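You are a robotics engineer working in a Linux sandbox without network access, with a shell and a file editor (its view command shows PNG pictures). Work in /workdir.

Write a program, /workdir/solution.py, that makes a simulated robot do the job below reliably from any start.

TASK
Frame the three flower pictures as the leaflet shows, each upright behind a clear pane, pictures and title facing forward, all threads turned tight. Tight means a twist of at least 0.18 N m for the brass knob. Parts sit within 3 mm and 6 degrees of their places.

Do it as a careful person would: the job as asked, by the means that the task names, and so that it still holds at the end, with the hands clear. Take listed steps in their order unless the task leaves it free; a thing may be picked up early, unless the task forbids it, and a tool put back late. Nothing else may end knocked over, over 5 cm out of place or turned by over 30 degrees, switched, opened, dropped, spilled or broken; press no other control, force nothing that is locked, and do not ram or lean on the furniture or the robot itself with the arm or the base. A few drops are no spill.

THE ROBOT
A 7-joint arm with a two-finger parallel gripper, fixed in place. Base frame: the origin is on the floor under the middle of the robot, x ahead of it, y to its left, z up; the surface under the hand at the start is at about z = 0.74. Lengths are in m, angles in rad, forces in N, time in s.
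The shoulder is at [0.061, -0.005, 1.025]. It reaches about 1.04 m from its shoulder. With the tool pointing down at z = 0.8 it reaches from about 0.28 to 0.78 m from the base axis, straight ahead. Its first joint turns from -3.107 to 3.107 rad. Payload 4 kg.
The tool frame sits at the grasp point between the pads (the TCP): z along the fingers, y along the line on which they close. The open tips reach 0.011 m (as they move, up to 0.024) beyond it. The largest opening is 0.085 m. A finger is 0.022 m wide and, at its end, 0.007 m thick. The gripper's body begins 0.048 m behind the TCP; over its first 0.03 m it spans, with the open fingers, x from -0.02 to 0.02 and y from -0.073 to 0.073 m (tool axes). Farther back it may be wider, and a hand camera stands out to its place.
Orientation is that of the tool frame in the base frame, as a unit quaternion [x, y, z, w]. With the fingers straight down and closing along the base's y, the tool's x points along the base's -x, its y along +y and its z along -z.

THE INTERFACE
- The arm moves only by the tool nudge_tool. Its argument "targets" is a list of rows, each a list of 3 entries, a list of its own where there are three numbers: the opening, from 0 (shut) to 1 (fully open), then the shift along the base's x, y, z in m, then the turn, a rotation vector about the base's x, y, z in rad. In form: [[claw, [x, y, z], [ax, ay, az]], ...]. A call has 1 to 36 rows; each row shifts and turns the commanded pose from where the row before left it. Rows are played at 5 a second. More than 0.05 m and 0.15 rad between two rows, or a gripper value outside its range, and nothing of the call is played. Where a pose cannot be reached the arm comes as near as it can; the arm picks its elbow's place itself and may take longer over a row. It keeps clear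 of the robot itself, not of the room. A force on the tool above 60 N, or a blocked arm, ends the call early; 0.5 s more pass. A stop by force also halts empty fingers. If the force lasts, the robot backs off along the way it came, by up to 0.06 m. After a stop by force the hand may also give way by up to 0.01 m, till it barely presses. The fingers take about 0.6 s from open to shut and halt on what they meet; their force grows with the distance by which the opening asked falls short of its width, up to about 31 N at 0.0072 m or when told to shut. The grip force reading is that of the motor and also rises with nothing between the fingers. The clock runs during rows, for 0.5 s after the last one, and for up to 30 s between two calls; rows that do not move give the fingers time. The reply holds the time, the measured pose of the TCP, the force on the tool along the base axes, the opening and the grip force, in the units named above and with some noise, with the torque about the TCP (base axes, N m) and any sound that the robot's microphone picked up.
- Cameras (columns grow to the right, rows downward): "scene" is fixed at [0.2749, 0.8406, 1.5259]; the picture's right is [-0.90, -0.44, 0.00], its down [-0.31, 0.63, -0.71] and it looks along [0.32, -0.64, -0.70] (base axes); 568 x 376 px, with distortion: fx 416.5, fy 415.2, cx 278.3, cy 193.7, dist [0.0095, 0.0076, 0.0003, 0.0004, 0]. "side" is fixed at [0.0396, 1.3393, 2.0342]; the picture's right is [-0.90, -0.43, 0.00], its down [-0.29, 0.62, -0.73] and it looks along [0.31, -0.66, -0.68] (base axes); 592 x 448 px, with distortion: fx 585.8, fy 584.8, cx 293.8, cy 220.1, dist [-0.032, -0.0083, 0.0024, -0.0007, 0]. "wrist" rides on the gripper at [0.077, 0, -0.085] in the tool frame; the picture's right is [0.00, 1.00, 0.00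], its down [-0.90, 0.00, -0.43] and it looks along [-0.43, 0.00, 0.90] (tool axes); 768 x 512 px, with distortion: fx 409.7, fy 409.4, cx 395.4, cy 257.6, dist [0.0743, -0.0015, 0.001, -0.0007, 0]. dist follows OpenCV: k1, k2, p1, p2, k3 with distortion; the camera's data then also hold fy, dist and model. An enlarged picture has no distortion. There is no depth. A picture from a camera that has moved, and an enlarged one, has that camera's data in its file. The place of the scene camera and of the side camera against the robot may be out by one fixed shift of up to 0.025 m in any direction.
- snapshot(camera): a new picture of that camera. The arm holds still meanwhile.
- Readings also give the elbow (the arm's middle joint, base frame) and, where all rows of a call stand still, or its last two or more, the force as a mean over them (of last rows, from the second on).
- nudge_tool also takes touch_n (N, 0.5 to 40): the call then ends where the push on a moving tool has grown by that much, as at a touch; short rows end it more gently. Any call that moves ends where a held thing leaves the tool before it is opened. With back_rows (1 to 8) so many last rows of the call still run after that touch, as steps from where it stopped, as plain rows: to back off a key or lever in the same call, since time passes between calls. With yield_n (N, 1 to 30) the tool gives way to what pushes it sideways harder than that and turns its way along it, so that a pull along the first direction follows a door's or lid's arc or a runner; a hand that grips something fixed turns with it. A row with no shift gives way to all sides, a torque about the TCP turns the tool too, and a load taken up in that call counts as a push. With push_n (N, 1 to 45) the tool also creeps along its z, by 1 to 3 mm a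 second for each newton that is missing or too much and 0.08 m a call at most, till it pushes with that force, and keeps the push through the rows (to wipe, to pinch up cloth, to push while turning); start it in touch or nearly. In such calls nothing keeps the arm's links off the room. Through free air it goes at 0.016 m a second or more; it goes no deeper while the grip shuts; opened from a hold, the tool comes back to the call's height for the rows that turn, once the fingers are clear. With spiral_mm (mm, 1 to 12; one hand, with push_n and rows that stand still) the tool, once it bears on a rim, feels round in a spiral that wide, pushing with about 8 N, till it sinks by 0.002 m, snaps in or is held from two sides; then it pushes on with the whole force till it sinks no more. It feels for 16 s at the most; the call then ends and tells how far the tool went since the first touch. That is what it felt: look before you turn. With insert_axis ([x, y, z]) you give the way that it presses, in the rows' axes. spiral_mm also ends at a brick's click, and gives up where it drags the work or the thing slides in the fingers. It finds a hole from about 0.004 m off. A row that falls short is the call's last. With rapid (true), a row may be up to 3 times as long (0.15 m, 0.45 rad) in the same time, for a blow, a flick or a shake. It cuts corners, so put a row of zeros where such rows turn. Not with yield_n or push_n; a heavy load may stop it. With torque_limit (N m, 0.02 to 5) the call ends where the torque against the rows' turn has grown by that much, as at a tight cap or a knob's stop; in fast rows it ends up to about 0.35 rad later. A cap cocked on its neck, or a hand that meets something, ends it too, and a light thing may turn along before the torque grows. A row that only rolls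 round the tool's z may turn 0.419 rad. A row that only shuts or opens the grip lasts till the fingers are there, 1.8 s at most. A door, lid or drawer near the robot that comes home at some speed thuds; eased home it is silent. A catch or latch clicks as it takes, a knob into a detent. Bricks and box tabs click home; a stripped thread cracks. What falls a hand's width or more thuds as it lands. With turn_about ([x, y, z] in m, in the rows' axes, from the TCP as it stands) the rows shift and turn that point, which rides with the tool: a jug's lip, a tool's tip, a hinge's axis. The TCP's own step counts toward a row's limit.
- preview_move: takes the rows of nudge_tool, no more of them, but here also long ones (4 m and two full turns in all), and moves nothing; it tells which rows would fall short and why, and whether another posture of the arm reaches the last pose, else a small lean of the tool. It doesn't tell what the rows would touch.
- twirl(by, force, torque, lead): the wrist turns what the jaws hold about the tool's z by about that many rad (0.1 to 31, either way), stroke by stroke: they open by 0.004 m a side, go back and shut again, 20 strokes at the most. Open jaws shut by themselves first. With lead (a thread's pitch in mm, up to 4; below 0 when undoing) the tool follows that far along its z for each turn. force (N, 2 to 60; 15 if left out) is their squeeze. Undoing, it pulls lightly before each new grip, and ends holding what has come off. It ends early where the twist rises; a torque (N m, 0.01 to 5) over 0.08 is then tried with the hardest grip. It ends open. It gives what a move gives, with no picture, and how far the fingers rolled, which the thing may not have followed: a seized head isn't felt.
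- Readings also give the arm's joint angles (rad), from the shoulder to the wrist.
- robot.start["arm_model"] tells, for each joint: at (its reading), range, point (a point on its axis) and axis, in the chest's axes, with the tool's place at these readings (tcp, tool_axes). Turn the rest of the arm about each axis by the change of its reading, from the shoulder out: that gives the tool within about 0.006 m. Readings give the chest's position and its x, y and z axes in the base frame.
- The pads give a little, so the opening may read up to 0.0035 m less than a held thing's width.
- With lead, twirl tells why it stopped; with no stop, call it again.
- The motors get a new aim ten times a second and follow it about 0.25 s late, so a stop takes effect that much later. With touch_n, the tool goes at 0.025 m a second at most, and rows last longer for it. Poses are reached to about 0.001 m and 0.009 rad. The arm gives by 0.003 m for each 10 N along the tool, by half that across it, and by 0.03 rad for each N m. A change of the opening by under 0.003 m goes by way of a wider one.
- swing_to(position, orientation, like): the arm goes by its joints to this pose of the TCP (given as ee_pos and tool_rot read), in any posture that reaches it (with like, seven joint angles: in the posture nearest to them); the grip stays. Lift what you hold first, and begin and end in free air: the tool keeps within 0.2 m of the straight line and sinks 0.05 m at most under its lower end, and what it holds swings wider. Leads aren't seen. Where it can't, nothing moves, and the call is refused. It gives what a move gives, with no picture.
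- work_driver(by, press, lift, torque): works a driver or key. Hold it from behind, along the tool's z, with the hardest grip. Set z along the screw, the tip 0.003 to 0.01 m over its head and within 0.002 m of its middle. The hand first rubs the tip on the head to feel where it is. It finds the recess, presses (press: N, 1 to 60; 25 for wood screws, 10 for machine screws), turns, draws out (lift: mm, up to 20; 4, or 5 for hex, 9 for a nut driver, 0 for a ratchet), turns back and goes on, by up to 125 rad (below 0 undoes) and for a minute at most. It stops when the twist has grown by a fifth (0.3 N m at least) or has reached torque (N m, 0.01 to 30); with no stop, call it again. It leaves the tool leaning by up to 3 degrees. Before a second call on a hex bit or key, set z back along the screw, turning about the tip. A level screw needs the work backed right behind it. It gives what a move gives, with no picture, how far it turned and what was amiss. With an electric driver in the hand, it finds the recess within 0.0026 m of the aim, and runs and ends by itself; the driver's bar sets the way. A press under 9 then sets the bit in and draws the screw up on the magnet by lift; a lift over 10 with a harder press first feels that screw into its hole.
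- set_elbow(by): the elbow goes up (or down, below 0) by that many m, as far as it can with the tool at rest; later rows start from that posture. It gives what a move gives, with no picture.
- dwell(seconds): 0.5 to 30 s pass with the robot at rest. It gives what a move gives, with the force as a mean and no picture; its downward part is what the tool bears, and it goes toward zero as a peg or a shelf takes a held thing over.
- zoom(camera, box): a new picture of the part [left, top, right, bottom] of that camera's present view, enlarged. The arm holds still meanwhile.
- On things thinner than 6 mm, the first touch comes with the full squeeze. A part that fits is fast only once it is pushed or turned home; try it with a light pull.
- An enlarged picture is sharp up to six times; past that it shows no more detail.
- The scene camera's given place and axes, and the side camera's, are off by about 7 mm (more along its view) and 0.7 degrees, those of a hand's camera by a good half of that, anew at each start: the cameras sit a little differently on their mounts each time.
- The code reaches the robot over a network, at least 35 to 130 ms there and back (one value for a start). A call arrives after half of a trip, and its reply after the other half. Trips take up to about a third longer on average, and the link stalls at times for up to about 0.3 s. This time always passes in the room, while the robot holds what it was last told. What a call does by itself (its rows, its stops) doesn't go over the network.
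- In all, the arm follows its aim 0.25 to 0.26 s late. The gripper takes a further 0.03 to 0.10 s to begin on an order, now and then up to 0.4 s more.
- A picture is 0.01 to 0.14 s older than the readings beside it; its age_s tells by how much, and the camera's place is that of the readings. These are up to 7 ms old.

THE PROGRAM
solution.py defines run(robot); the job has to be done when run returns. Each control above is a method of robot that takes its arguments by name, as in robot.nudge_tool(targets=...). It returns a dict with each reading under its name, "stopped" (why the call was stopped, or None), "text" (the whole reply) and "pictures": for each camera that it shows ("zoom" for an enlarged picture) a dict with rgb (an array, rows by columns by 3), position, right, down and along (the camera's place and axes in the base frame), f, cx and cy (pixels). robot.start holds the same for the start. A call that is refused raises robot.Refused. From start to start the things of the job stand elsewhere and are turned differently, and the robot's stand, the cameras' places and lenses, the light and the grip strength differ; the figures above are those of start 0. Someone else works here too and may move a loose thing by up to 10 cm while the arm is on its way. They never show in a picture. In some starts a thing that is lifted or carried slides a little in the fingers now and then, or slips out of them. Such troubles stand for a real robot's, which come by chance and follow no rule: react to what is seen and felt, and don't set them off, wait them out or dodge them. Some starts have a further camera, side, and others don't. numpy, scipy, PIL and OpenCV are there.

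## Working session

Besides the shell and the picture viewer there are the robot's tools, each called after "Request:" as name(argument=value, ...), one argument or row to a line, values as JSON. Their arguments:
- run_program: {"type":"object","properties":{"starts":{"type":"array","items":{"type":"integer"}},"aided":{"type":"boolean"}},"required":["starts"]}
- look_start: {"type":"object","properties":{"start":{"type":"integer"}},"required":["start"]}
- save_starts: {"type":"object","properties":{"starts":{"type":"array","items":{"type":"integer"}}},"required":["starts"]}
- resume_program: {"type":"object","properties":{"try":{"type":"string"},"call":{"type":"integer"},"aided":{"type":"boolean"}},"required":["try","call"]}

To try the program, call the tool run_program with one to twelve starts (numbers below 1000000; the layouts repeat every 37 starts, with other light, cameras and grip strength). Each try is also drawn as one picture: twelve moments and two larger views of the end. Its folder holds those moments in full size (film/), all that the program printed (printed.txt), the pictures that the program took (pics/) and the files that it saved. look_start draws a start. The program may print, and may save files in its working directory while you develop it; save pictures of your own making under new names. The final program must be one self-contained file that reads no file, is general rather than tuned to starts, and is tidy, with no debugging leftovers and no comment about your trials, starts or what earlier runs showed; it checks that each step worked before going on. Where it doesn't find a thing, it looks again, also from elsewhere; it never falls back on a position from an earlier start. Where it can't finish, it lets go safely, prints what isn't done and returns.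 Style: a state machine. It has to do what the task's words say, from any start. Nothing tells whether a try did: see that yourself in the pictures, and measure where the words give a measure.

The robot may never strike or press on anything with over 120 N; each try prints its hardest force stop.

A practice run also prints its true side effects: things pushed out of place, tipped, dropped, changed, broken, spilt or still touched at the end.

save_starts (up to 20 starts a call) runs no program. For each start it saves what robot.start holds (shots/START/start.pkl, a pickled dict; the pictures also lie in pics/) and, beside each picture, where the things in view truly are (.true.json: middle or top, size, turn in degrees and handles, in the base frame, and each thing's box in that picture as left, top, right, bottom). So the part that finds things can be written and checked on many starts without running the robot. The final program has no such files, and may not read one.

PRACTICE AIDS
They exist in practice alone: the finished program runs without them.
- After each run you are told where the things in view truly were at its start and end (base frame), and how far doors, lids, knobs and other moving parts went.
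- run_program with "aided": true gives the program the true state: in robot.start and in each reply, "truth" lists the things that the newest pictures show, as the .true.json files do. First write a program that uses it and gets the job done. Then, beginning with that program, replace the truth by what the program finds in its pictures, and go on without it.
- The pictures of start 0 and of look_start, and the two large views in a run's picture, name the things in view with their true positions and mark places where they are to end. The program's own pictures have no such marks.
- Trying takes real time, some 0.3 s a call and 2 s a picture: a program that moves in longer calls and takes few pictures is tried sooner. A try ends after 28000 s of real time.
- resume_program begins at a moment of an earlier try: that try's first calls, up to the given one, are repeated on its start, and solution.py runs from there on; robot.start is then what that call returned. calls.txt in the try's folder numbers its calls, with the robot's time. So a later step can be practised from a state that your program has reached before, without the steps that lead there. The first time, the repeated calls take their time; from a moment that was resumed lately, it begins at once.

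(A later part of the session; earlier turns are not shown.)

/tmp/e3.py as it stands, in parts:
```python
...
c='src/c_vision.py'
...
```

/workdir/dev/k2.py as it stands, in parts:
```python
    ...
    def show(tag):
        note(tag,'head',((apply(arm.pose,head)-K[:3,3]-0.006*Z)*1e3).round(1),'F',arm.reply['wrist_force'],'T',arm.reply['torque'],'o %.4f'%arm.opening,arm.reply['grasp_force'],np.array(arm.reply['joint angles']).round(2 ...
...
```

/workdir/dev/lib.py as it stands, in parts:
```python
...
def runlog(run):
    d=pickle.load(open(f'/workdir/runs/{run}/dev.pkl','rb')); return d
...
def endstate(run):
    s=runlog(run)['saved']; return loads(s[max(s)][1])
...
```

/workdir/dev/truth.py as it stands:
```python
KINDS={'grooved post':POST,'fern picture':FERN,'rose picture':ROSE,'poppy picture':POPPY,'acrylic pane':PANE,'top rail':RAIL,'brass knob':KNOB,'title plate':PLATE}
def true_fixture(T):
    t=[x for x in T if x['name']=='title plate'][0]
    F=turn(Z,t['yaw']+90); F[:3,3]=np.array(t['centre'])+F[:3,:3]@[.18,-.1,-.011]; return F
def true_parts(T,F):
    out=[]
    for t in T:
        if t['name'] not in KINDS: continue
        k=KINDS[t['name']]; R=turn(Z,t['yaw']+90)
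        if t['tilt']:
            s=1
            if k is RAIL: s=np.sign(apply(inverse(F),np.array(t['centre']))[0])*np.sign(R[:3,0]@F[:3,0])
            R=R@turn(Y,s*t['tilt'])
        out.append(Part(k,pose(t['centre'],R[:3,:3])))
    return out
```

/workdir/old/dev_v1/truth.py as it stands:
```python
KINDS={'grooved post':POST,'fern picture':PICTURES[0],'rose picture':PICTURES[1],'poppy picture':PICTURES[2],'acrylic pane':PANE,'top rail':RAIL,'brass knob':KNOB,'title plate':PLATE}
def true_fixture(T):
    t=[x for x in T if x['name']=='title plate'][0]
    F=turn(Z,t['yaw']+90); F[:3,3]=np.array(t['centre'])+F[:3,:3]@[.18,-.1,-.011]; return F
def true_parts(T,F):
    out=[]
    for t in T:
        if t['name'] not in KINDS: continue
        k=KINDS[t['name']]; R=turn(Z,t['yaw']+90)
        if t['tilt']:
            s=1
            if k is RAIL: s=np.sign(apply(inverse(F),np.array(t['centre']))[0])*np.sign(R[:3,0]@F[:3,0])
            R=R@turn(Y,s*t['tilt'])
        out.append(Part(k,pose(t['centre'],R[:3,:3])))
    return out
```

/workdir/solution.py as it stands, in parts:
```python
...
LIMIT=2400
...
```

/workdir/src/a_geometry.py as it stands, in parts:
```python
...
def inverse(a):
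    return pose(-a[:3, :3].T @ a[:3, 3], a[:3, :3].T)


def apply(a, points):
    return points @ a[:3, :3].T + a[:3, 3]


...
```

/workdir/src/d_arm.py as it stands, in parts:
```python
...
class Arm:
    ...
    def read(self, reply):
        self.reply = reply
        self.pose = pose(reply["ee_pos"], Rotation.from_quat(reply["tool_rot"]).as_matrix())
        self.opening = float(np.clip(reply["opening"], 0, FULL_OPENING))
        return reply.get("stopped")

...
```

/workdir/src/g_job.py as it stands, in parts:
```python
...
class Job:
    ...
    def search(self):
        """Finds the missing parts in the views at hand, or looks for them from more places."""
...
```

```bash
cd /workdir; ls runs | grep 021; ls runs/021_start5 runs/021_start3 2>/dev/null | head -30; cat runs/021_start5/printed.txt | tail -5; tail -5 runs/021_start5/notes.txt | cut -c1-250; tail -3 runs/021_start5/calls.txt | cut -c1-200; free -g
```

```text
021_start0
021_start1
021_start10
021_start13
021_start14
021_start15
021_start2
021_start3
021_start5
021_start8
runs/021_start3:
notes.txt
pics
printed.txt
solution.py

runs/021_start5:
calls.txt
film
film.png
notes.txt
pics
printed.txt
solution.py
#313 t606 == search real 958
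#313 t606 not found: fern picture
#329 t632 == search real 984
#329 t632 standing pane [(0.95, 0)]
#329 t632 fronts [(0.1, 'popp'), (0.05, 'fern'), (0.0, 'rose')]
327 629.8 s preview_move
328 632.2 s nudge_tool
329 632.2 s snapshot
               total        used        free      shared  buff/cache   available
Mem:               3           0           3           0           0           3
Swap:              0           0           0
```

```bash
cd /workdir && cat > show.sh <<'E'
#!/bin/bash
# usage: show.sh run from_call to_call
awk -v a=${2:-0} -v b=${3:-99999} '{n=substr($1,2)+0} n>=a && n<=b' runs/$1/notes.txt | grep -E "SETBACK|INJECTED|SKIP|plan |fallen|front |put |found|seen |LIMIT|pressed|gripped|placed" | cut -c1-${4:-230}
E
chmod +x show.sh; grep -n "INJECTED" runs/021_start0/notes.txt | cut -c1-100; ./show.sh 021_start0 170 330
```

```text
121:#194 t419 INJECTED DROP 1 [0.604 0.495 0.922] 0.000
228:#396 t822 INJECTED DROP 21 [0.665 0.179 1.032] 0.000
315:#533 t1337 INJECTED DROP 1 [0.703 0.05  0.916] 0.000
348:#589 t1495 INJECTED DROP 0 [0.599 0.023 0.925] 0.000
375:#640 t1625 INJECTED DROP 1 [0.486 0.368 0.843] 0.000
#181 t399 put 0.765 [0.0 0.3 -0.1 | -0 0 -7] foot 0.830 [-0.3 -0.1 0.0 | -0 0 1] 0.000
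#181 t399 plan  fern picture [-0.07   0.34   0.056] to [0.006 0.096 0.076] tilt 60 cost 0.384 fall 0.048 0.016
#184 t406 seen 0.982 [0.1 0.3 0.1 | -0 1 -0]
#190 t414 gripped 0.081 30.500 [-1.3 0.0 -0.9 | 0 4 -3] [0.7, -0.3, 0.3]
#194 t419 INJECTED DROP 1 [0.604 0.495 0.922] 0.000
#194 t419 SETBACK in carry the held thing left the tool
#195 t419 not found: fern picture
#211 t449 fallen fern picture [(0.92, array([-0.123,  0.322,  0.016]), array([1., 0., 0.])), (0.71, array([0.015, 0.092, 0.078]), array([-0.01,  0.01, -1.  ])), (0.53, array([-0.013,  0.1  ,  0.087]), array([-0.02,  0.04,  1.  ]))
#211 t449 front 0.017
#211 t449 plan  fern picture [-0.123  0.322  0.016] to [-0.151 -0.251  0.001] tilt -120 cost 14.544 fall 0.000 0.006
#215 t479 seen 1.000 [0.1 -0.2 -0.0 | -0 0 -1]
#220 t486 pressed [-0.8 1.1 3.7 | 0 0 -1] [-0.1, 1.1, 0.5]
#222 t488 gripped 0.081 30.000 [-0.5 1.0 3.8 | 0 0 -1] [-0.3, -0.9, 0.9]
#234 t508 put 0.889 [0.3 0.7 -0.0 | 2 -0 -5] foot 0.000 [-0.0 -0.0 0.0 | -0 0 -0] 0.000
#234 t508 not found: fern picture
#250 t545 fallen fern picture [(0.92, array([-0.151, -0.25 ,  0.002]), array([1., 0., 0.]))]
#250 t545 front 0.000
#250 t545 plan  fern picture [-0.151 -0.25   0.002] to [-0.07   0.34   0.056] tilt 60 cost 9.327 fall 0.000 0.006
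#253 t561 seen 0.987 [-0.7 -0.0 -0.1 | 0 -0 -2]
#258 t569 pressed [0.5 -0.8 2.6 | 2 -3 -8] [-0.1, 0.0, 0.8]
#260 t571 gripped 0.081 30.200 [0.3 -0.4 0.7 | -3 1 -7] [2.0, -0.7, 2.4]
#274 t591 put 0.959 [-0.2 -0.9 -0.0 | 1 0 -0] foot 0.798 [-1.5 -1.4 0.0 | 0 -0 -14] 0.004
#274 t591 not found: fern picture
#283 t607 SETBACK in search there is no place to look from
#283 t607 not found: fern picture
#294 t631 SETBACK in search there is no place to look from
#294 t631 not found: fern picture
#303 t646 SETBACK in search there is no place to look from
#303 t646 not found: fern picture
#313 t664 SETBACK in search there is no place to look from
#313 t664 not found: fern picture
#324 t686 SETBACK in search there is no place to look from
#324 t686 not found: fern picture
```

```bash
cd /workdir && dmesg 2>/dev/null | tail -5; cat /sys/fs/cgroup/memory.events 2>/dev/null; for s in 3 8 10 15; do echo == $s; tail -2 runs/021_start$s/notes.txt | cut -c1-200; cat runs/021_start$s/printed.txt | tail -3; ls runs/021_start$s/pics | wc -l; done; du -sh runs; df -h /workdir | tail -1
```

```text
== 3
#303 t822 standing pane [(0.01, 0), (0.38, 4)]
#303 t822 fronts [(0.68, 'popp'), (0.25, 'popp'), (0.25, 'rose'), (0.16, 'rose'), (0.12, 'fern')]
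144
== 8
#419 t1031 front 0.049
#419 t1031 == choose real 2676
186
== 10
#348 t987 front 0.519
#348 t987 not found: poppy picture
148
== 15
#455 t913 standing pane [(0.12, 0), (0.06, 2), (0.0, 2)]
#455 t913 fronts [(0.42, 'popp'), (0.29, 'fern'), (0.19, 'rose'), (0.13, 'fern'), (0.07, 'rose')]
214
2.5G	runs
/dev/vda        252G  4.5G   77G   6% /
```

```bash
cd /workdir && ./show.sh 021_start0 324 720 200 | grep -v "not found\|no place to look"
```

```text
#383 t800 plan  poppy picture [0.04  0.261 0.056] to [ 0.006 -0.096  0.076] tilt 60 cost 0.384 fall 0.048 0.016
#386 t805 seen 0.947 [0.5 -0.7 -0.1 | -0 -1 -0]
#392 t813 gripped 0.081 30.400 [-0.7 0.8 -0.5 | -2 2 2] [0.3, 1.1, -0.2]
#396 t822 INJECTED DROP 21 [0.665 0.179 1.032] 0.000
#396 t822 SETBACK in carry the held thing left the tool
#413 t854 fallen poppy picture [(0.97, array([ 0.084, -0.041,  0.003]), array([-1.  , -0.01, -0.01])), (0.97, array([ 0.084, -0.041,  0.003]), array([-1.  , -0.01, -0.01])), (0.96, array([ 0.084, -0.0
#413 t854 front 0.063
#413 t854 SETBACK in choose there is no way to take the poppy picture
#429 t903 fallen poppy picture [(0.95, array([ 0.084, -0.041,  0.002]), array([-1.  , -0.02, -0.  ])), (0.59, array([-0.015,  0.   ,  0.082]), array([ 0., -0., -1.]))]
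#429 t903 front 0.070
#429 t903 SETBACK in choose there is no way to take the poppy picture
#448 t966 fallen poppy picture [(0.95, array([ 0.084, -0.041,  0.002]), array([ 1., -0., -0.]))]
#448 t966 front 0.062
#448 t966 SETBACK in choose there is no way to take the poppy picture
#466 t1049 fallen poppy picture [(0.96, array([ 0.084, -0.041,  0.003]), array([-1.  , -0.02, -0.  ])), (0.96, array([ 0.084, -0.041,  0.002]), array([-1.  , -0.02, -0.  ])), (0.41, array([-0.017,  0.
#466 t1049 front 0.065
#466 t1049 SETBACK in choose there is no way to take the poppy picture
#484 t1132 fallen poppy picture [(0.96, array([ 0.084, -0.041,  0.003]), array([-1.  , -0.01, -0.  ])), (0.64, array([-0.015,  0.   ,  0.082]), array([ 0., -0., -1.]))]
#484 t1132 front 0.069
#484 t1132 SETBACK in choose there is no way to take the poppy picture
#502 t1211 fallen poppy picture [(0.95, array([ 0.084, -0.041,  0.002]), array([-1.  , -0.02, -0.  ]))]
#502 t1211 front 0.068
#502 t1211 SETBACK in choose there is no way to take the poppy picture
#520 t1290 fallen poppy picture [(0.96, array([ 0.084, -0.041,  0.003]), array([-1.  , -0.02, -0.  ])), (0.95, array([ 0.084, -0.041,  0.003]), array([1.  , 0.01, 0.  ]))]
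#520 t1290 front 0.072
#520 t1290 SETBACK in choose there is no way to take the poppy picture
#520 t1290 SKIP poppy picture there is no way to take the poppy picture
#520 t1290 plan  pane [ 0.015 -0.29   0.056] to [-0.007  0.096  0.076] tilt 20 cost 0.552 fall 0.044 0.016
#523 t1314 seen 0.925 [-0.3 0.1 -0.0 | 0 0 -0]
#529 t1328 gripped 0.081 30.800 [-0.6 -0.1 -0.4 | 3 0 2] [0.4, 0.3, -1.1]
#533 t1337 INJECTED DROP 1 [0.703 0.05  0.916] 0.000
#533 t1337 SETBACK in carry the held thing left the tool
#551 t1385 fallen pane [(0.89, array([ 0.083, -0.041,  0.002]), array([ 1.  ,  0.  , -0.01])), (0.45, array([ 0.069, -0.287, -0.   ]), array([-1.  ,  0.02,  0.  ])), (0.43, array([-0.016, -0.094,  0.0
#551 t1385 front 1.000
#551 t1385 plan  pane [ 0.07  -0.29   0.056] to [-0.007  0.096  0.076] tilt 55 cost 1.420 fall 0.040 0.016
#554 t1411 seen 0.952 [3.3 0.0 -0.2 | -0 68 -0]
#560 t1426 gripped 0.081 30.300 [1.6 -0.7 -1.5 | 7 -0 -2] [-2.8, -0.1, 3.6]
#576 t1462 put 0.525 [0.3 0.0 0.7 | -0 1 6] foot 0.641 [-0.4 0.0 0.0 | 0 -0 -0] 0.000
#576 t1462 plan  pane [-0.04  -0.29   0.056] to [-0.007 -0.096  0.076] tilt 25 cost 0.552 fall 0.044 0.016
#579 t1472 seen 0.792 [-0.5 0.1 0.0 | 0 -2 0]
#585 t1487 gripped 0.081 30.400 [0.7 -0.7 -1.0 | 2 -1 -1] [-0.2, -0.1, -0.6]
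#589 t1495 INJECTED DROP 0 [0.599 0.023 0.925] 0.000
#589 t1495 SETBACK in carry the held thing left the tool
#606 t1541 plan  pane [-0.042 -0.289  0.056] to [-0.007 -0.096  0.076] tilt 10 cost 0.619 fall 0.044 0.016
#609 t1551 seen 0.983 [-0.4 -0.0 0.0 | 0 -0 0]
#615 t1565 gripped 0.081 30.300 [1.2 0.1 0.1 | -4 2 -1] [-0.8, -0.4, 2.5]
#627 t1591 put 0.986 [-0.1 -0.0 0.4 | 0 0 5] foot 0.718 [-0.1 0.3 0.0 | -0 0 1] 0.000
#627 t1591 plan  title plate [-0.18   0.1    0.011] to [-0.038  0.     0.031] tilt 60 cost 0.900 fall 0.000 0.016
#630 t1602 seen 0.959 [-0.3 -0.0 -0.0 | -0 -0 -0]
#636 t1616 gripped 0.070 29.800 [1.4 0.3 -0.2 | 1 -2 3] [-1.0, -0.5, 0.6]
#640 t1625 INJECTED DROP 1 [0.486 0.368 0.843] 0.000
#640 t1625 SETBACK in carry the held thing left the tool
#661 t1693 fallen title plate [(0.89, array([-0.181,  0.098,  0.015]), array([-0.09, -0.11,  0.99])), (0.88, array([-0.178,  0.098,  0.016]), array([-0.16, -0.08, -0.98])), (0.77, array([-0.178,  0.09
#661 t1693 front 0.9836317
#661 t1693 plan  title plate [-0.181  0.098  0.015] to [-0.038  0.     0.031] tilt 45 cost 1.400 fall 0.000 0.016
#664 t1723 seen 0.717 [-0.4 -0.3 -0.0 | -0 -0 1]
#670 t1737 gripped 0.070 30.100 [0.0 -0.9 -0.6 | 1 -0 1] [0.6, -0.3, -1.0]
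#676 t1750 SETBACK in align the title plate has slid too far in the fingers
#678 t1756 SETBACK in park there is no room for the title plate
#680 t1760 SETBACK in park there is no room for the title plate
#682 t1764 SETBACK in park there is no room for the title plate
#684 t1768 SETBACK in park there is no room for the title plate
#686 t1772 SETBACK in park there is no room for the title plate
#688 t1776 SETBACK in park there is no room for the title plate
#690 t1779 SETBACK in park there is no room for the title plate
#692 t1783 SETBACK in park there is no room for the title plate
#694 t1787 SETBACK in park there is no room for the title plate
#696 t1791 SETBACK in park there is no room for the title plate
#698 t1795 SETBACK in park there is no room for the title plate
#700 t1799 SETBACK in park there is no room for the title plate
#702 t1803 SETBACK in park there is no room for the title plate
#704 t1807 SETBACK in park there is no room for the title plate
#706 t1810 SETBACK in park there is no room for the title plate
```

```bash
cd /workdir && cat > show.sh <<'E'
#!/bin/bash
awk -v a=${2:-0} -v b=${3:-99999} '{n=substr($1,2)+0} n>=a && n<=b' runs/$1/notes.txt | grep -E "SETBACK|INJECTED|SKIP|plan |fallen|front |put |LIMIT|placed|seen " | sed -E 's/array//g; s/  +/ /g; s/\[ /[/g; s/ \]/]/g; s/ foot .*//; s/ fall .*//; s/ picture//g; s/(fallen [a-z ]+\[\([^)]*\)[^)]*\)).*/\1/; s/ t[0-9]+ / /' | awk '{k=$0; sub(/^#[0-9]+ /,"",k); s=substr(k,1,28); c[s]++; if (c[s]<=3 || s ~ /INJ|SKIP|plan/) print}' | cut -c1-${4:-150}
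E
for s in 1 2 3; do echo "=== $s"; n=$(grep -m1 "plan  fern" runs/021_start$s/notes.txt | cut -d' ' -f1 | tr -d '#'); grep -E "SETBACK|SKIP" runs/021_start$s/notes.txt | awk -v n=$n '{m=substr($1,2)+0} m<=n' | cut -c1-120| head -8; ./show.sh 021_start$s $n | grep -v "seen 0.[789]\|seen 1"; done
```

```text
=== 1
#50 t133 SETBACK in carry the arm was stopped in row 7: the held thing left the tool; the commanded pose is now the meas
#69 t175 SETBACK in carry the arm was stopped in row 14: the held thing left the tool; the commanded pose is now the mea
#125 t291 SKIP post not found: post
#237 put 0.739 [0.4 -0.1 -0.2 | 0 2 -1]
#237 plan fern [-0.07 0.34 0.056] to [0.006 0.096 0.076] tilt 60 cost 0.384
#251 INJECTED DROP 4 [0.735 0.173 0.866] 0.000
#251 SETBACK in carry the held thing left the tool
#268 fallen fern [(0.92, ([-0.069, 0.357, 0.017]), ([-1. , -0.01, -0.01])
#268 front 0.959
#268 plan fern [-0.069 0.357 0.017] to [-0.171 -0.039 0.002] tilt 100 cost 7.766
#271 seen 0.635 [-0.0 0.3 -0.1 | 0 -0 1]
#298 put 0.971 [-0.6 0.3 -1.1 | -1 -1 -4]
#298 plan fern [-0.171 -0.039 0.002] to [0.006 0.096 0.076] tilt 60 cost 3.443
#320 put 0.973 [-0.1 -0.0 -0.5 | -1 2 19]
#320 plan poppy [0.04 0.26 0.056] to [0.006 -0.096 0.076] tilt 15 cost 0.584
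#333 INJECTED DROP 0 [0.73 -0.084 0.937] 0.000
#333 SETBACK in carry the held thing left the tool
#351 plan poppy [0.042 0.26 0.056] to [0.006 -0.096 0.076] tilt 30 cost 1.234
#354 seen 0.383 [-0.9 -0.2 0.0 | -0 -0 0]
#354 SETBACK in approach the poppy is not where it was
#370 plan poppy [0.041 0.26 0.056] to [0.006 -0.096 0.076] tilt 15 cost 1.784
#373 seen 0.170 [-0.1 0.8 0.0 | 0 -0 -0]
#373 SETBACK in approach the poppy is not where it was
#388 plan poppy [0.042 0.26 0.056] to [0.006 -0.096 0.076] tilt -15 cost 2.416
#391 seen 0.264 [-0.2 0.6 -0.0 | -0 -0 0]
#391 SETBACK in approach the poppy is not where it was
#391 plan poppy [0.042 0.26 0.056] to [0.006 -0.096 0.076] tilt 30 cost 2.434
#394 seen 0.327 [-0.8 0.0 -0.0 | -0 -1 0]
#400 SETBACK in grasp the fingers missed the poppy
#417 plan poppy [0.043 0.259 0.056] to [-0.07 0.34 0.056] tilt 55 cost 2.734
#420 seen 0.273 [0.1 -1.0 -0.0 | -0 0 -0]
#421 plan poppy [0.042 0.26 0.056] to [0.006 -0.096 0.076] tilt -30 cost 2.954
#424 seen 0.284 [0.0 -0.8 0.0 | 0 0 -0]
#424 plan poppy [0.042 0.26 0.056] to [0.006 -0.096 0.076] tilt 15 cost 2.984
#427 seen 0.290 [0.2 -0.6 -0.0 | -0 0 0]
#427 SKIP poppy the poppy is not where it was
#427 plan pane [-0.04 -0.29 0.056] to [-0.007 0.096 0.076] tilt 15 cost 0.552
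#440 INJECTED DROP 9 [0.504 -0.189 1.012] 0.000
#440 SETBACK in carry the held thing left the tool
#459 fallen pane [(0.76, ([-0.004, -0.226, 0.048]), ([-0.38, -0.9 , 0.19])
#459 front 1.000
#459 plan pane [0.016 -0.29 0.056] to [-0.007 0.096 0.076] tilt 0 cost 0.752
#482 put 0.216 [0.1 0.2 -0.0 | -1 1 -0]
#482 SETBACK in verify the pane is not where it was put
#499 placed? pane 0.570 [-0.5 -1.5 -0.4 | 2 -1 30]
#499 fallen pane [(0.69, ([0.043, 0.262, 0.063]), ([0.04, 0.18, 0.98])
#499 front 1.000
#499 plan pane [0.043 0.262 0.063] to [-0.007 0.096 0.076] tilt 60 cost 0.384
#502 seen 0.666 [0.0 0.1 0.7 | -17 1 1]
#550 SETBACK in try_again the pane does not go in
#596 SETBACK in try_again the pane does not go in
#618 put 0.171 [-0.1 0.2 -0.0 | -1 -1 0]
#618 SETBACK in verify the pane is not where it was put
#642 placed? pane 0.440 [-0.1 2.1 0.6 | -5 -2 3]
#642 fallen pane [(0.93, ([-0.045, 0.34 , 0.014]), ([-0.98, 0.01, 0.19])
#642 front 1.000
#642 plan pane [0.07 -0.29 0.056] to [-0.007 0.096 0.076] tilt 30 cost 1.202
#695 SETBACK in try_again the pane does not go in
#708 put 0.625 [0.5 -0.3 -0.3 | 2 2 7]
#714 plan pane [0.04 0.26 0.056] to [-0.007 0.096 0.076] tilt 75 cost 1.359
#717 seen 0.530 [0.5 -0.4 -0.0 | -0 -0 -0]
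#776 put 0.552 [0.2 -0.6 -0.3 | -1 -0 -5]
#782 plan pane [0.04 0.26 0.056] to [-0.007 0.096 0.076] tilt 15 cost 1.752
#785 seen 0.663 [-0.3 -0.5 -0.0 | -0 1 0]
#846 put 0.704 [0.0 -0.1 -0.8 | 0 1 -5]
#852 plan pane [0.04 0.26 0.056] to [-0.007 0.096 0.076] tilt 10 cost 1.779
#920 put 0.159 [0.5 0.5 -0.5 | -2 1 9]
#920 SETBACK in verify the pane is not where it was put
#920 SKIP pane the pane is not where it was put
#979 fallen pane [(0.88, ([0.024, -0.221, 0.02]), ([-0.97, 0.23, 0.06])
#979 plan pane [0.039 0.261 0.056] to [-0.006 -0.096 0.076] tilt 20 cost 0.552
#982 seen 0.577 [-2.8 -0.1 0.0 | -0 -4 -0]
#992 INJECTED DROP 10 [0.484 -0.235 1.035] 0.000
#1009 TIME LIMIT
=== 2
#117 t288 SETBACK in grasp the fingers missed the post
#170 put 0.830 [0.2 -0.2 0.0 | 1 1 -2]
#170 plan fern [-0.07 0.34 0.056] to [0.006 0.096 0.076] tilt 60 cost 0.384
#184 INJECTED DROP 5 [0.425 0.659 0.889] 0.000
#184 SETBACK in carry the held thing left the tool
#195 SETBACK in search there is no place to look from
#204 SETBACK in search there is no place to look from
#213 SETBACK in search there is no place to look from
#303 SKIP fern there is no place to look from
#303 plan poppy [0.04 0.26 0.056] to [0.006 -0.096 0.076] tilt 25 cost 0.584
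#316 INJECTED DROP 1 [0.61 0.48 0.943] 0.000
#316 SETBACK in carry the held thing left the tool
#334 fallen poppy [(0.97, ([-0.019, 0.249, 0.009]), ([0.99, 0.01, -0.12])
#334 front 0.038
#334 plan poppy [-0.019 0.249 0.009] to [-0.149 -0.268 0.002] tilt 90 cost 13.106
#357 put 0.801 [0.0 0.8 -0.4 | 3 0 -1]
#514 SKIP poppy there is no way for the arm
#514 plan pane [0.015 -0.29 0.056] to [-0.007 0.096 0.076] tilt 20 cost 0.552
#527 INJECTED DROP 5 [0.611 0.165 0.978] 0.000
#527 SETBACK in carry the held thing left the tool
#544 fallen pane [(0.56, ([0.018, -0.003, 0.067]), ([-0.01, 1. , -0.03])
#544 front 1.000
#550 fallen pane [(0.55, ([0.016, -0.1 , 0.084]), ([-0.01, -0.01, 1.])
#550 front 1.000
#556 fallen pane [(0.51, ([-0.029, 0.002, 0.083]), ([-0.19, -0.01, 0.98])
#556 front 1.000
#580 SKIP knob not found: knob
=== 3
#146 put 0.747 [0.1 0.4 0.3 | 2 3 -4]
#146 plan fern [-0.07 0.34 0.056] to [0.006 0.096 0.076] tilt 60 cost 0.384
#159 INJECTED DROP 25 [0.661 0.38 1.035] 0.000
#159 SETBACK in carry the held thing left the tool
#176 fallen fern [(0.92, ([-0.023, 0.144, 0.077]), ([0.1, 0. , -1.])
#176 front 0.963
#176 plan fern [-0.023 0.144 0.077] to [0.006 0.096 0.076] tilt 25 cost 0.584
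#196 put 0.773 [-0.3 -0.0 0.2 | 0 -1 2]
#196 plan poppy [0.04 0.261 0.056] to [0.006 -0.096 0.076] tilt 60 cost 0.384
#209 INJECTED DROP 7 [0.723 0.507 0.923] 0.000
#209 SETBACK in carry the held thing left the tool
#225 fallen poppy [(0.83, ([0.019, 0.088, 0.059]), ([0.02, 1. , 0.03])
#225 front 0.000
#225 SETBACK in choose there is no way to take the poppy
#241 fallen poppy [(0.62, ([0.016, 0.007, 0.067]), ([0.04, -1. , 0.03])
#241 front 0.205
#247 fallen poppy [(0.56, ([-0.021, 0.031, 0.068]), ([-0.07, 0.99, -0.09])
#247 front 0.210
#253 fallen poppy [(0.49, ([-0.012, 0.092, 0.093]), ([-0.05, -0.02, -1.])
#253 front 0.080
#260 fallen poppy [(0.56, ([-0.018, -0.088, 0.072]), ([0.09, 1. , -0.])
#260 front 0.378
#260 SETBACK in choose there is no way to take the poppy
#276 fallen poppy [(0.59, ([0.017, -0.093, 0.063]), ([0.07, 1. , 0.])
#276 front 0.115
#282 fallen poppy [(0.6, ([0.019, -0.006, 0.065]), ([0.06, -1. , -0.01])
#282 front 0.002
#288 fallen poppy [(0.6, ([0.015, 0.087, 0.091]), ([0. , -0.01, -1.])
#288 front 0.000
#288 SETBACK in choose there is no way to take the poppy
```

```bash
cd /workdir && for s in 5 8 10 13 14 15; do echo "=== $s"; n=$(grep -m1 "plan  fern" runs/021_start$s/notes.txt | cut -d' ' -f1 | tr -d '#'); grep -E "SETBACK|SKIP" runs/021_start$s/notes.txt | awk -v n=$n '{m=substr($1,2)+0} m<=n' | cut -c1-100| head -5; ./show.sh 021_start$s $n 99999 120| grep -v "seen 0.[789]\|seen 1\|left the tool\|front 1.000" | head -34; done
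```

```text
=== 5
#126 put 0.875 [0.2 -0.1 0.1 | 1 1 9]
#126 plan fern [-0.07 0.34 0.056] to [0.006 0.096 0.076] tilt 60 cost 0.384
#139 INJECTED DROP 14 [0.716 0.322 1.03] 0.000
#158 fallen fern [(0.96, ([-0.061, 0.11 , 0.024]), ([0.99, -0.12, 0.05])
#158 front 0.021
#158 plan fern [-0.061 0.11 0.024] to [-0.149 -0.302 0.001] tilt -100 cost 13.453
#179 put 0.690 [0.4 -0.8 1.8 | 11 -0 -3]
#195 fallen fern [(0.92, ([-0.148, -0.303, 0.003]), ([1. , 0.01, 0.])
#195 front 0.019
#195 plan fern [-0.148 -0.303 0.003] to [-0.07 0.34 0.056] tilt -120 cost 9.456
#245 SETBACK in try_again the fern does not go in
#278 put 0.972 [0.0 0.5 -0.1 | 0 -1 3]
#294 fallen fern [(0.77, ([-0.07 , 0.341, 0.057]), ([-0.01, -0. , -1.])
#294 front 0.052
#294 plan fern [-0.07 0.341 0.057] to [-0.07 0.34 0.056] tilt 40 cost 7.500
#313 put 0.950 [-0.0 -0.6 -0.7 | 1 1 4]
=== 8
#101 t236 SETBACK in carry the arm was stopped in row 7: the held thing left the tool; the commanded
#122 t286 SETBACK in carry the arm was stopped in row 14: the held thing left the tool; the commande
#140 t316 SETBACK in grasp the fingers missed the post
#230 t506 SETBACK in carry the arm was stopped in row 8: the held thing left the tool; the commanded
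#265 put 0.743 [0.4 -0.3 0.5 | -0 2 4]
#265 plan fern [-0.07 0.34 0.056] to [0.007 0.096 0.076] tilt 60 cost 0.384
#278 INJECTED DROP 0 [0.506 0.591 0.944] 0.000
#294 plan fern [-0.07 0.34 0.056] to [0.007 0.096 0.076] tilt 25 cost 0.827
#329 put 0.773 [0.7 0.0 0.1 | 0 -4 2]
#335 plan poppy [0.04 0.261 0.056] to [0.007 -0.096 0.076] tilt 25 cost 0.584
#348 INJECTED DROP 14 [0.568 0.178 1.034] 0.000
#365 fallen poppy [(0.61, ([0.016, -0.081, 0.092]), ([-0.04, 1. , -0.])
#365 front 0.841
#371 fallen poppy [(0.52, ([-0.014, -0.007, 0.093]), ([0.02, 0.03, 1.])
#371 front 0.397
#377 fallen poppy [(0.55, ([-0.012, -0.008, 0.087]), ([0.08, -0.02, 1.])
#377 front 0.418
#377 SETBACK in choose there is no way to take the poppy
#393 fallen poppy [(0.67, ([0.018, -0.064, 0.077]), ([0.09, -0.01, 1.])
#393 front 0.000
#399 fallen poppy [(0.71, ([0.018, -0.064, 0.076]), ([-0.09, -0.01, -1.])
#399 front 0.000
#399 plan poppy [0.018 -0.064 0.076] to [0.04 0.26 0.056] tilt 20 cost 3.406
#403 seen 0.522 [-0.3 -1.4 0.0 | 0 0 -1]
#403 SETBACK in approach the poppy is not where it was
#419 fallen poppy [(0.87, ([0.02 , -0.064, 0.076]), ([0.09, 0. , -1.])
#419 front 0.049
=== 10
#61 t157 SETBACK in approach the post is not where it was
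#170 put 0.732 [-0.3 0.4 -0.2 | -2 -2 0]
#170 plan fern [-0.07 0.34 0.056] to [0.007 0.096 0.076] tilt 60 cost 0.384
#184 INJECTED DROP 2 [0.484 0.58 0.883] 0.000
#202 fallen fern [(0.92, ([-0.004, 0.345, 0.012]), ([0.99, 0.17, -0.02])
#202 front 0.959
#202 plan fern [-0.004 0.345 0.012] to [-0.155 -0.16 0.001] tilt 120 cost 8.281
#225 put 1.000 [-1.2 -0.0 0.7 | -4 0 -2]
#225 plan fern [-0.155 -0.16 0.001] to [0.007 0.096 0.076] tilt 60 cost 3.443
#229 seen 0.573 [-0.3 -0.3 0.1 | -0 -0 -5]
#250 put 0.984 [-0.1 0.0 0.1 | 0 1 -3]
#250 plan poppy [0.04 0.26 0.056] to [0.006 -0.096 0.076] tilt 15 cost 0.584
#263 INJECTED DROP 6 [0.621 0.249 1.002] 0.000
#280 fallen poppy [(0.56, ([-0.014, -0. , 0.085]), ([0.02, -0.06, 1.])
#280 front 0.421
#286 fallen poppy [(0.61, ([-0.011, 0.003, 0.086]), ([0., -0., 1.])
#286 front 0.537
#292 fallen poppy [(0.56, ([0.019, 0.002, 0.077]), ([-0.01, 1. , 0.])
#292 front 0.412
#292 SETBACK in choose there is no way to take the poppy
#308 fallen poppy [(0.63, ([0.096, 0.077, 0.011]), ([-1. , 0.04, 0.07])
#308 front 0.990
#314 fallen poppy [(0.56, ([0.093, 0.082, 0.02]), ([0.9 , 0.44, 0.04])
#314 front 0.943
#322 fallen poppy [(0.61, ([0.093, 0.08 , 0.012]), ([0.97, 0.25, 0.01])
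#322 front 0.976
#322 plan poppy [0.093 0.08 0.012] to [-0.15 -0.335 0.001] tilt 100 cost 8.396
#325 seen 0.235 [0.6 0.7 -0.1 | -0 0 1]
#325 SETBACK in approach the poppy is not where it was
#342 fallen poppy [(0.35, ([-0.017, -0.09 , 0.068]), ([0. , -1. , 0.03])
#342 front 0.176
#348 fallen poppy [(0.55, ([-0.017, -0.001, 0.081]), ([0.03, 0.04, 1.])
#348 front 0.519
=== 13
#81 t187 SETBACK in approach the post is not where it was
#107 t240 SETBACK in approach the post is not where it was
#151 put 0.766 [0.1 -0.5 0.4 | 0 2 2]
#151 plan fern [-0.069 0.34 0.056] to [0.007 0.096 0.076] tilt 60 cost 0.384
#164 INJECTED DROP 15 [0.666 0.372 1.031] 0.000
#181 fallen fern [(0.55, ([-0.016, 0.011, 0.085]), ([0.05, 0.09, 0.99])
#181 front 0.234
#187 fallen fern [(0.57, ([-0.018, 0.002, 0.082]), ([0.01, 0. , 1.])
#187 front 0.232
#193 fallen fern [(0.57, ([0.016, -0.001, 0.074]), ([0.03, 1. , 0.01])
#193 front 0.161
#193 SETBACK in choose there is no way to take the fern
#209 fallen fern [(0.55, ([-0.017, -0.014, 0.08]), ([-0., -0., 1.])
#209 front 0.193
#215 fallen fern [(0.52, ([-0.036, -0.01 , 0.082]), ([0.02, 0.01, 1.])
#215 front 0.151
#222 fallen fern [(0.53, ([0.011, -0.005, 0.074]), ([0., 0., 1.])
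#222 front 0.237
#222 SETBACK in choose there is no way to take the fern
#238 fallen fern [(0.47, ([-0.014, -0.091, 0.089]), ([0., 0., 1.])
#238 front 0.252
#245 fallen fern [(0.47, ([-0.015, 0.001, 0.083]), ([0.05, 0.04, 1.])
#245 front 0.190
#252 fallen fern [(0.59, ([-0.019, -0.008, 0.083]), ([0.02, 0.02, 1.])
#252 front 0.185
#252 plan fern [-0.019 -0.008 0.083] to [-0.07 0.34 0.056] tilt 60 cost 9.328
#255 seen 0.482 [4.1 0.8 -0.0 | -2 71 1]
#255 SETBACK in approach the fern is not where it was
#271 fallen fern [(0.59, ([0.018, -0.001, 0.08]), ([-0.08, 0. , 1.])
#271 front 0.172
#277 fallen fern [(0.6, ([-0.023, 0.001, 0.08]), ([-0.19, 0. , 0.98])
#277 front 0.181
#283 fallen fern [(0.87, ([0.04 , 0.26 , 0.057]), ([-0., -0., -1.])
#283 front 0.000
#283 SETBACK in choose there is no way to take the fern
#298 fallen fern [(0.53, ([0.037, 0.248, 0.061]), ([0.01, 0.01, -1.])
=== 14
#104 t268 SETBACK in grasp the fingers missed the post
#187 put 0.694 [0.1 -0.2 0.3 | 1 1 -1]
#187 plan fern [-0.07 0.34 0.056] to [0.006 0.096 0.076] tilt 60 cost 0.384
#201 INJECTED DROP 23 [0.539 0.569 1.193] 0.000
#220 fallen fern [(0.95, ([-0.147, 0.362, 0.01]), ([-0.99, 0.1 , 0.1])
#220 front 0.014
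#220 plan fern [-0.147 0.362 0.01] to [-0.151 -0.251 0.002] tilt -70 cost 13.637
#241 put 1.000 [0.2 0.2 -1.2 | 2 1 -1]
#254 SETBACK in search there is no way for the arm
#267 SETBACK in search there is no way for the arm
#280 SETBACK in search there is no way for the arm
#397 SKIP fern there is no way for the arm
#397 plan poppy [0.04 0.261 0.056] to [0.007 -0.096 0.076] tilt 25 cost 0.584
#410 INJECTED DROP 3 [0.679 0.316 0.966] 0.000
#427 fallen poppy [(0.66, ([0.115, 0.156, 0.004]), ([-0.99, -0.02, 0.13])
#427 front 0.978
#433 fallen poppy [(0.63, ([0.115, 0.157, 0.003]), ([0.99, -0.01, -0.12])
#433 front 0.977
#442 fallen poppy [(0.58, ([0.12 , 0.157, 0.007]), ([-1. , 0.02, -0.05])
#442 front 0.933
#442 plan poppy [0.12 0.157 0.007] to [-0.15 -0.335 0.002] tilt 110 cost 8.727
#445 seen 0.511 [-0.0 0.1 0.1 | -0 0 -8]
#445 SETBACK in approach the poppy is not where it was
#463 fallen poppy [(0.74, ([0.12 , 0.157, 0.007]), ([-1. , 0. , -0.07])
#463 front 0.984
#463 plan poppy [0.12 0.157 0.007] to [-0.15 -0.335 0.002] tilt 120 cost 8.917
#466 seen 0.584 [0.4 0.6 -0.0 | 1 0 18]
#475 SETBACK in grasp the fingers missed the poppy
#493 fallen poppy [(0.46, ([0.193, 0.201, 0.069]), ([-0.3 , -0.95, 0.08])
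#493 front 0.425
#499 fallen poppy []
#505 fallen poppy [(0.75, ([0.119, 0.157, 0.007]), ([-1. , 0.02, -0.06])
#505 front 0.974
#505 plan poppy [0.119 0.157 0.007] to [-0.15 -0.335 0.002] tilt 110 cost 9.944
#508 seen 0.695 [0.4 0.2 -0.0 | 1 -0 18]
=== 15
#179 put 0.965 [0.3 -0.0 -0.5 | 0 1 -1]
#179 plan fern [-0.07 0.34 0.056] to [0.007 0.096 0.076] tilt 60 cost 0.384
#192 INJECTED DROP 8 [0.58 0.594 0.936] 0.000
#202 SETBACK in search there is no place to look from
#213 SETBACK in search there is no place to look from
#222 SETBACK in search there is no place to look from
#316 SKIP fern there is no place to look from
#316 plan poppy [0.04 0.26 0.056] to [0.006 -0.096 0.076] tilt 60 cost 0.429
#329 INJECTED DROP 16 [0.679 0.135 1.037] 0.000
#346 fallen poppy [(0.72, ([0.031, -0.059, 0.054]), ([-0.28, -0.01, -0.96])
#346 front 0.062
#346 plan poppy [0.031 -0.059 0.054] to [0.04 0.26 0.056] tilt 70 cost 8.930
#350 seen 0.526 [0.1 0.8 -0.3 | 8 -0 2]
#350 SETBACK in approach the poppy is not where it was
#367 fallen poppy [(0.8, ([0.031, -0.059, 0.054]), ([-0.28, 0. , -0.96])
#367 front 0.070
#367 plan poppy [0.031 -0.059 0.054] to [0.04 0.26 0.056] tilt 70 cost 10.121
#371 seen 0.542 [0.1 0.2 -0.3 | 0 -0 0]
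#389 put 0.848 [-0.1 -0.7 0.2 | -0 -1 5]
#405 plan poppy [0.04 0.26 0.056] to [0.006 -0.096 0.076] tilt 30 cost 1.489
#425 put 0.787 [-0.2 -0.0 -0.0 | -0 2 5]
#425 plan pane [0.015 -0.29 0.056] to [-0.007 0.096 0.076] tilt 15 cost 0.552
#438 INJECTED DROP 19 [0.657 0.322 1.034] 0.000
```

```bash
cd /workdir && cat > t46.py <<'E'
import glob,re,collections
tot=collections.Counter(); lost=collections.Counter(); seen=set()
for f in sorted(glob.glob('runs/0[12]*/notes.txt')):
    run=f.split('/')[1]
    if int(run[:3])<14 or run[:3]=='020': continue
    kind=None; n=0; out=[]; inj=False
    for l in open(f):
        m=re.search(r' plan (?:EARLY)? *(\w+)',l)
        if m: kind=m.group(1)
        if ' gripped ' in l and 'missed' not in l: n+=1; tot[kind]+=1
        if 'INJECTED' in l: inj=True
        if 'SETBACK' in l and ('left the tool' in l or 'slipped out' in l):
            if not inj: out.append(f"{kind}@{n}:{l.split()[4]}"); lost[kind]+=1
            inj=False
    if n: print(run,n,' '.join(out))
print(tot,lost)
E
python t46.py
```

```text
014_start1 8 post@3:carry
014_start16 13 
014_start5 14 
015_start1 32 top@13:grasp knob@19:grasp
015_start11 13 
015_start12 1 
015_start19 10 
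015_start2 27 
015_start5 27 
015_start7 4 post@4:align
018_start1 10 
018_start2 10 
018_start5 9 
019_start0 15 
019_start1 12 post@3:carry
019_start10 19 post@2:carry post@4:carry post@7:carry
019_start19 23 
019_start3 16 
019_start4 14 knob@13:tighten
019_start6 7 fern@7:carry
019_start7 10 post@2:carry poppy@10:carry
019_start8 17 
019_start9 18 post@1:try_again post@3:carry
021_start0 16 
021_start1 20 post@1:carry post@2:carry
021_start10 10 
021_start13 14 
021_start14 14 
021_start15 11 
021_start2 10 
021_start3 8 
021_start5 8 
021_start8 13 post@3:carry post@4:carry post@9:carry
Counter({'post': 175, 'knob': 80, 'pane': 61, 'fern': 42, 'top': 36, 'poppy': 35, 'rose': 16, 'title': 8}) Counter({'post': 14, 'knob': 2, 'top': 1, 'fern': 1, 'poppy': 1})
```

```bash
cd /workdir && cat > t47.py <<'E'
exec(open('dev/lib.py').read())
run=sys.argv[1]; a,b=int(sys.argv[2]),int(sys.argv[3])
d=runlog(run); F=endstate(run)['room'].board
for n,name,kw,r in d['log']:
    if a<=n<=b and 'ee_pos' in r:
        print(n,name,len(kw.get('targets',[])),round(r['time'],1),np.array(r['ee_pos']),apply(inverse(F),np.array(r['ee_pos'])),round(r['opening'],4),str(r.get('stopped'))[:50],[l[:80] for l in r['text'].split('\n') if 'thud' in l])
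    if a<=n<=b and r.get('truth') and name=='snapshot':
        print('    ',[(t['name'][8:12],t['centre']) for t in r['truth'] if 'post' in t['name']])
E
python t47.py 021_start1 44 72 | cut -c1-260; grep -n "plan" runs/021_start1/notes.txt | head -3
```

```text
44 nudge_tool 4 124.6 [ 0.341 -0.242  0.794] [-0.103 -0.205  0.042] 0.0381 None []
45 nudge_tool 3 125.8 [ 0.34  -0.241  0.784] [-0.104 -0.204  0.032] 0.0381 None []
46 nudge_tool 2 127.5 [ 0.341 -0.241  0.784] [-0.104 -0.204  0.032] 0.022 None []
47 nudge_tool 2 128.4 [ 0.341 -0.241  0.784] [-0.104 -0.204  0.032] 0.022 None []
48 nudge_tool 7 130.4 [ 0.341 -0.242  0.814] [-0.103 -0.205  0.062] 0.022 None []
50 nudge_tool 31 132.8 [ 0.415 -0.228  0.892] [-0.06  -0.143  0.141] 0.0 stopped in row 7: the held thing left the tool; th []
     [('post', [0.311, -0.207, 0.766]), ('post', [0.267, -0.245, 0.766]), ('post', [0.228, -0.284, 0.766]), ('post', [0.189, -0.323, 0.766])]
52 nudge_tool 1 134.5 [ 0.414 -0.229  0.917] [-0.06  -0.144  0.166] 0.0 None []
54 nudge_tool 8 137.4 [ 0.46  -0.243  1.013] [-0.018 -0.121  0.261] 0.0221 None []
     [('post', [0.311, -0.207, 0.766]), ('post', [0.267, -0.245, 0.766]), ('post', [0.228, -0.284, 0.766]), ('post', [0.189, -0.323, 0.766])]
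57 nudge_tool 23 143.5 [ 0.363 -0.022  1.015] [-0.243 -0.034  0.263] 0.0221 None []
     [('post', [0.311, -0.207, 0.766]), ('post', [0.267, -0.245, 0.766]), ('post', [0.228, -0.284, 0.766]), ('post', [0.189, -0.323, 0.766])]
60 nudge_tool 34 159.2 [ 0.19  -0.326  0.851] [-0.15  -0.371  0.099] 0.0382 None []
     [('post', [0.311, -0.207, 0.766]), ('post', [0.267, -0.245, 0.766]), ('post', [0.228, -0.284, 0.766]), ('post', [0.189, -0.323, 0.766])]
62 nudge_tool 6 161.1 [ 0.188 -0.32   0.827] [-0.156 -0.368  0.075] 0.0382 None []
63 nudge_tool 4 162.4 [ 0.183 -0.317  0.809] [-0.162 -0.369  0.057] 0.0382 None []
64 nudge_tool 4 163.8 [ 0.18  -0.315  0.795] [-0.166 -0.37   0.043] 0.0382 None []
65 nudge_tool 3 165.0 [ 0.177 -0.311  0.783] [-0.17  -0.369  0.031] 0.0382 None []
66 nudge_tool 2 166.7 [ 0.178 -0.311  0.783] [-0.169 -0.369  0.031] 0.022 None []
67 nudge_tool 2 167.7 [ 0.178 -0.311  0.783] [-0.169 -0.369  0.031] 0.022 None []
68 nudge_tool 7 169.6 [ 0.178 -0.312  0.813] [-0.169 -0.369  0.061] 0.022 None []
69 nudge_tool 14 175.3 [ 0.195 -0.347  1.156] [-0.132 -0.383  0.404] 0.0 stopped in row 14: the held thing left the tool; t ['heard: thud, thud, thud']
     [('post', [0.311, -0.207, 0.766]), ('post', [0.267, -0.245, 0.766]), ('post', [0.228, -0.284, 0.766]), ('post', [0.147, -1.097, 0.013])]
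71 swing_to 0 180.3 [ 0.395 -0.436  1.175] [ 0.072 -0.303  0.423] 0.0 None []
30:#37 t107 plan  post [-0.153 -0.206  0.014] to [-0.     0.144  0.077] tilt 70 cost 0.400 fall 0.000 0.016
45:#58 t144 plan  post [-0.153 -0.37   0.014] to [-0.     0.144  0.077] tilt 75 cost 1.100 fall 0.000 0.016
93:#125 t291 plan  post [-0.149 -0.201  0.014] to [0.    0.048 0.077] tilt 70 cost 0.684 fall 0.000 0.016
```

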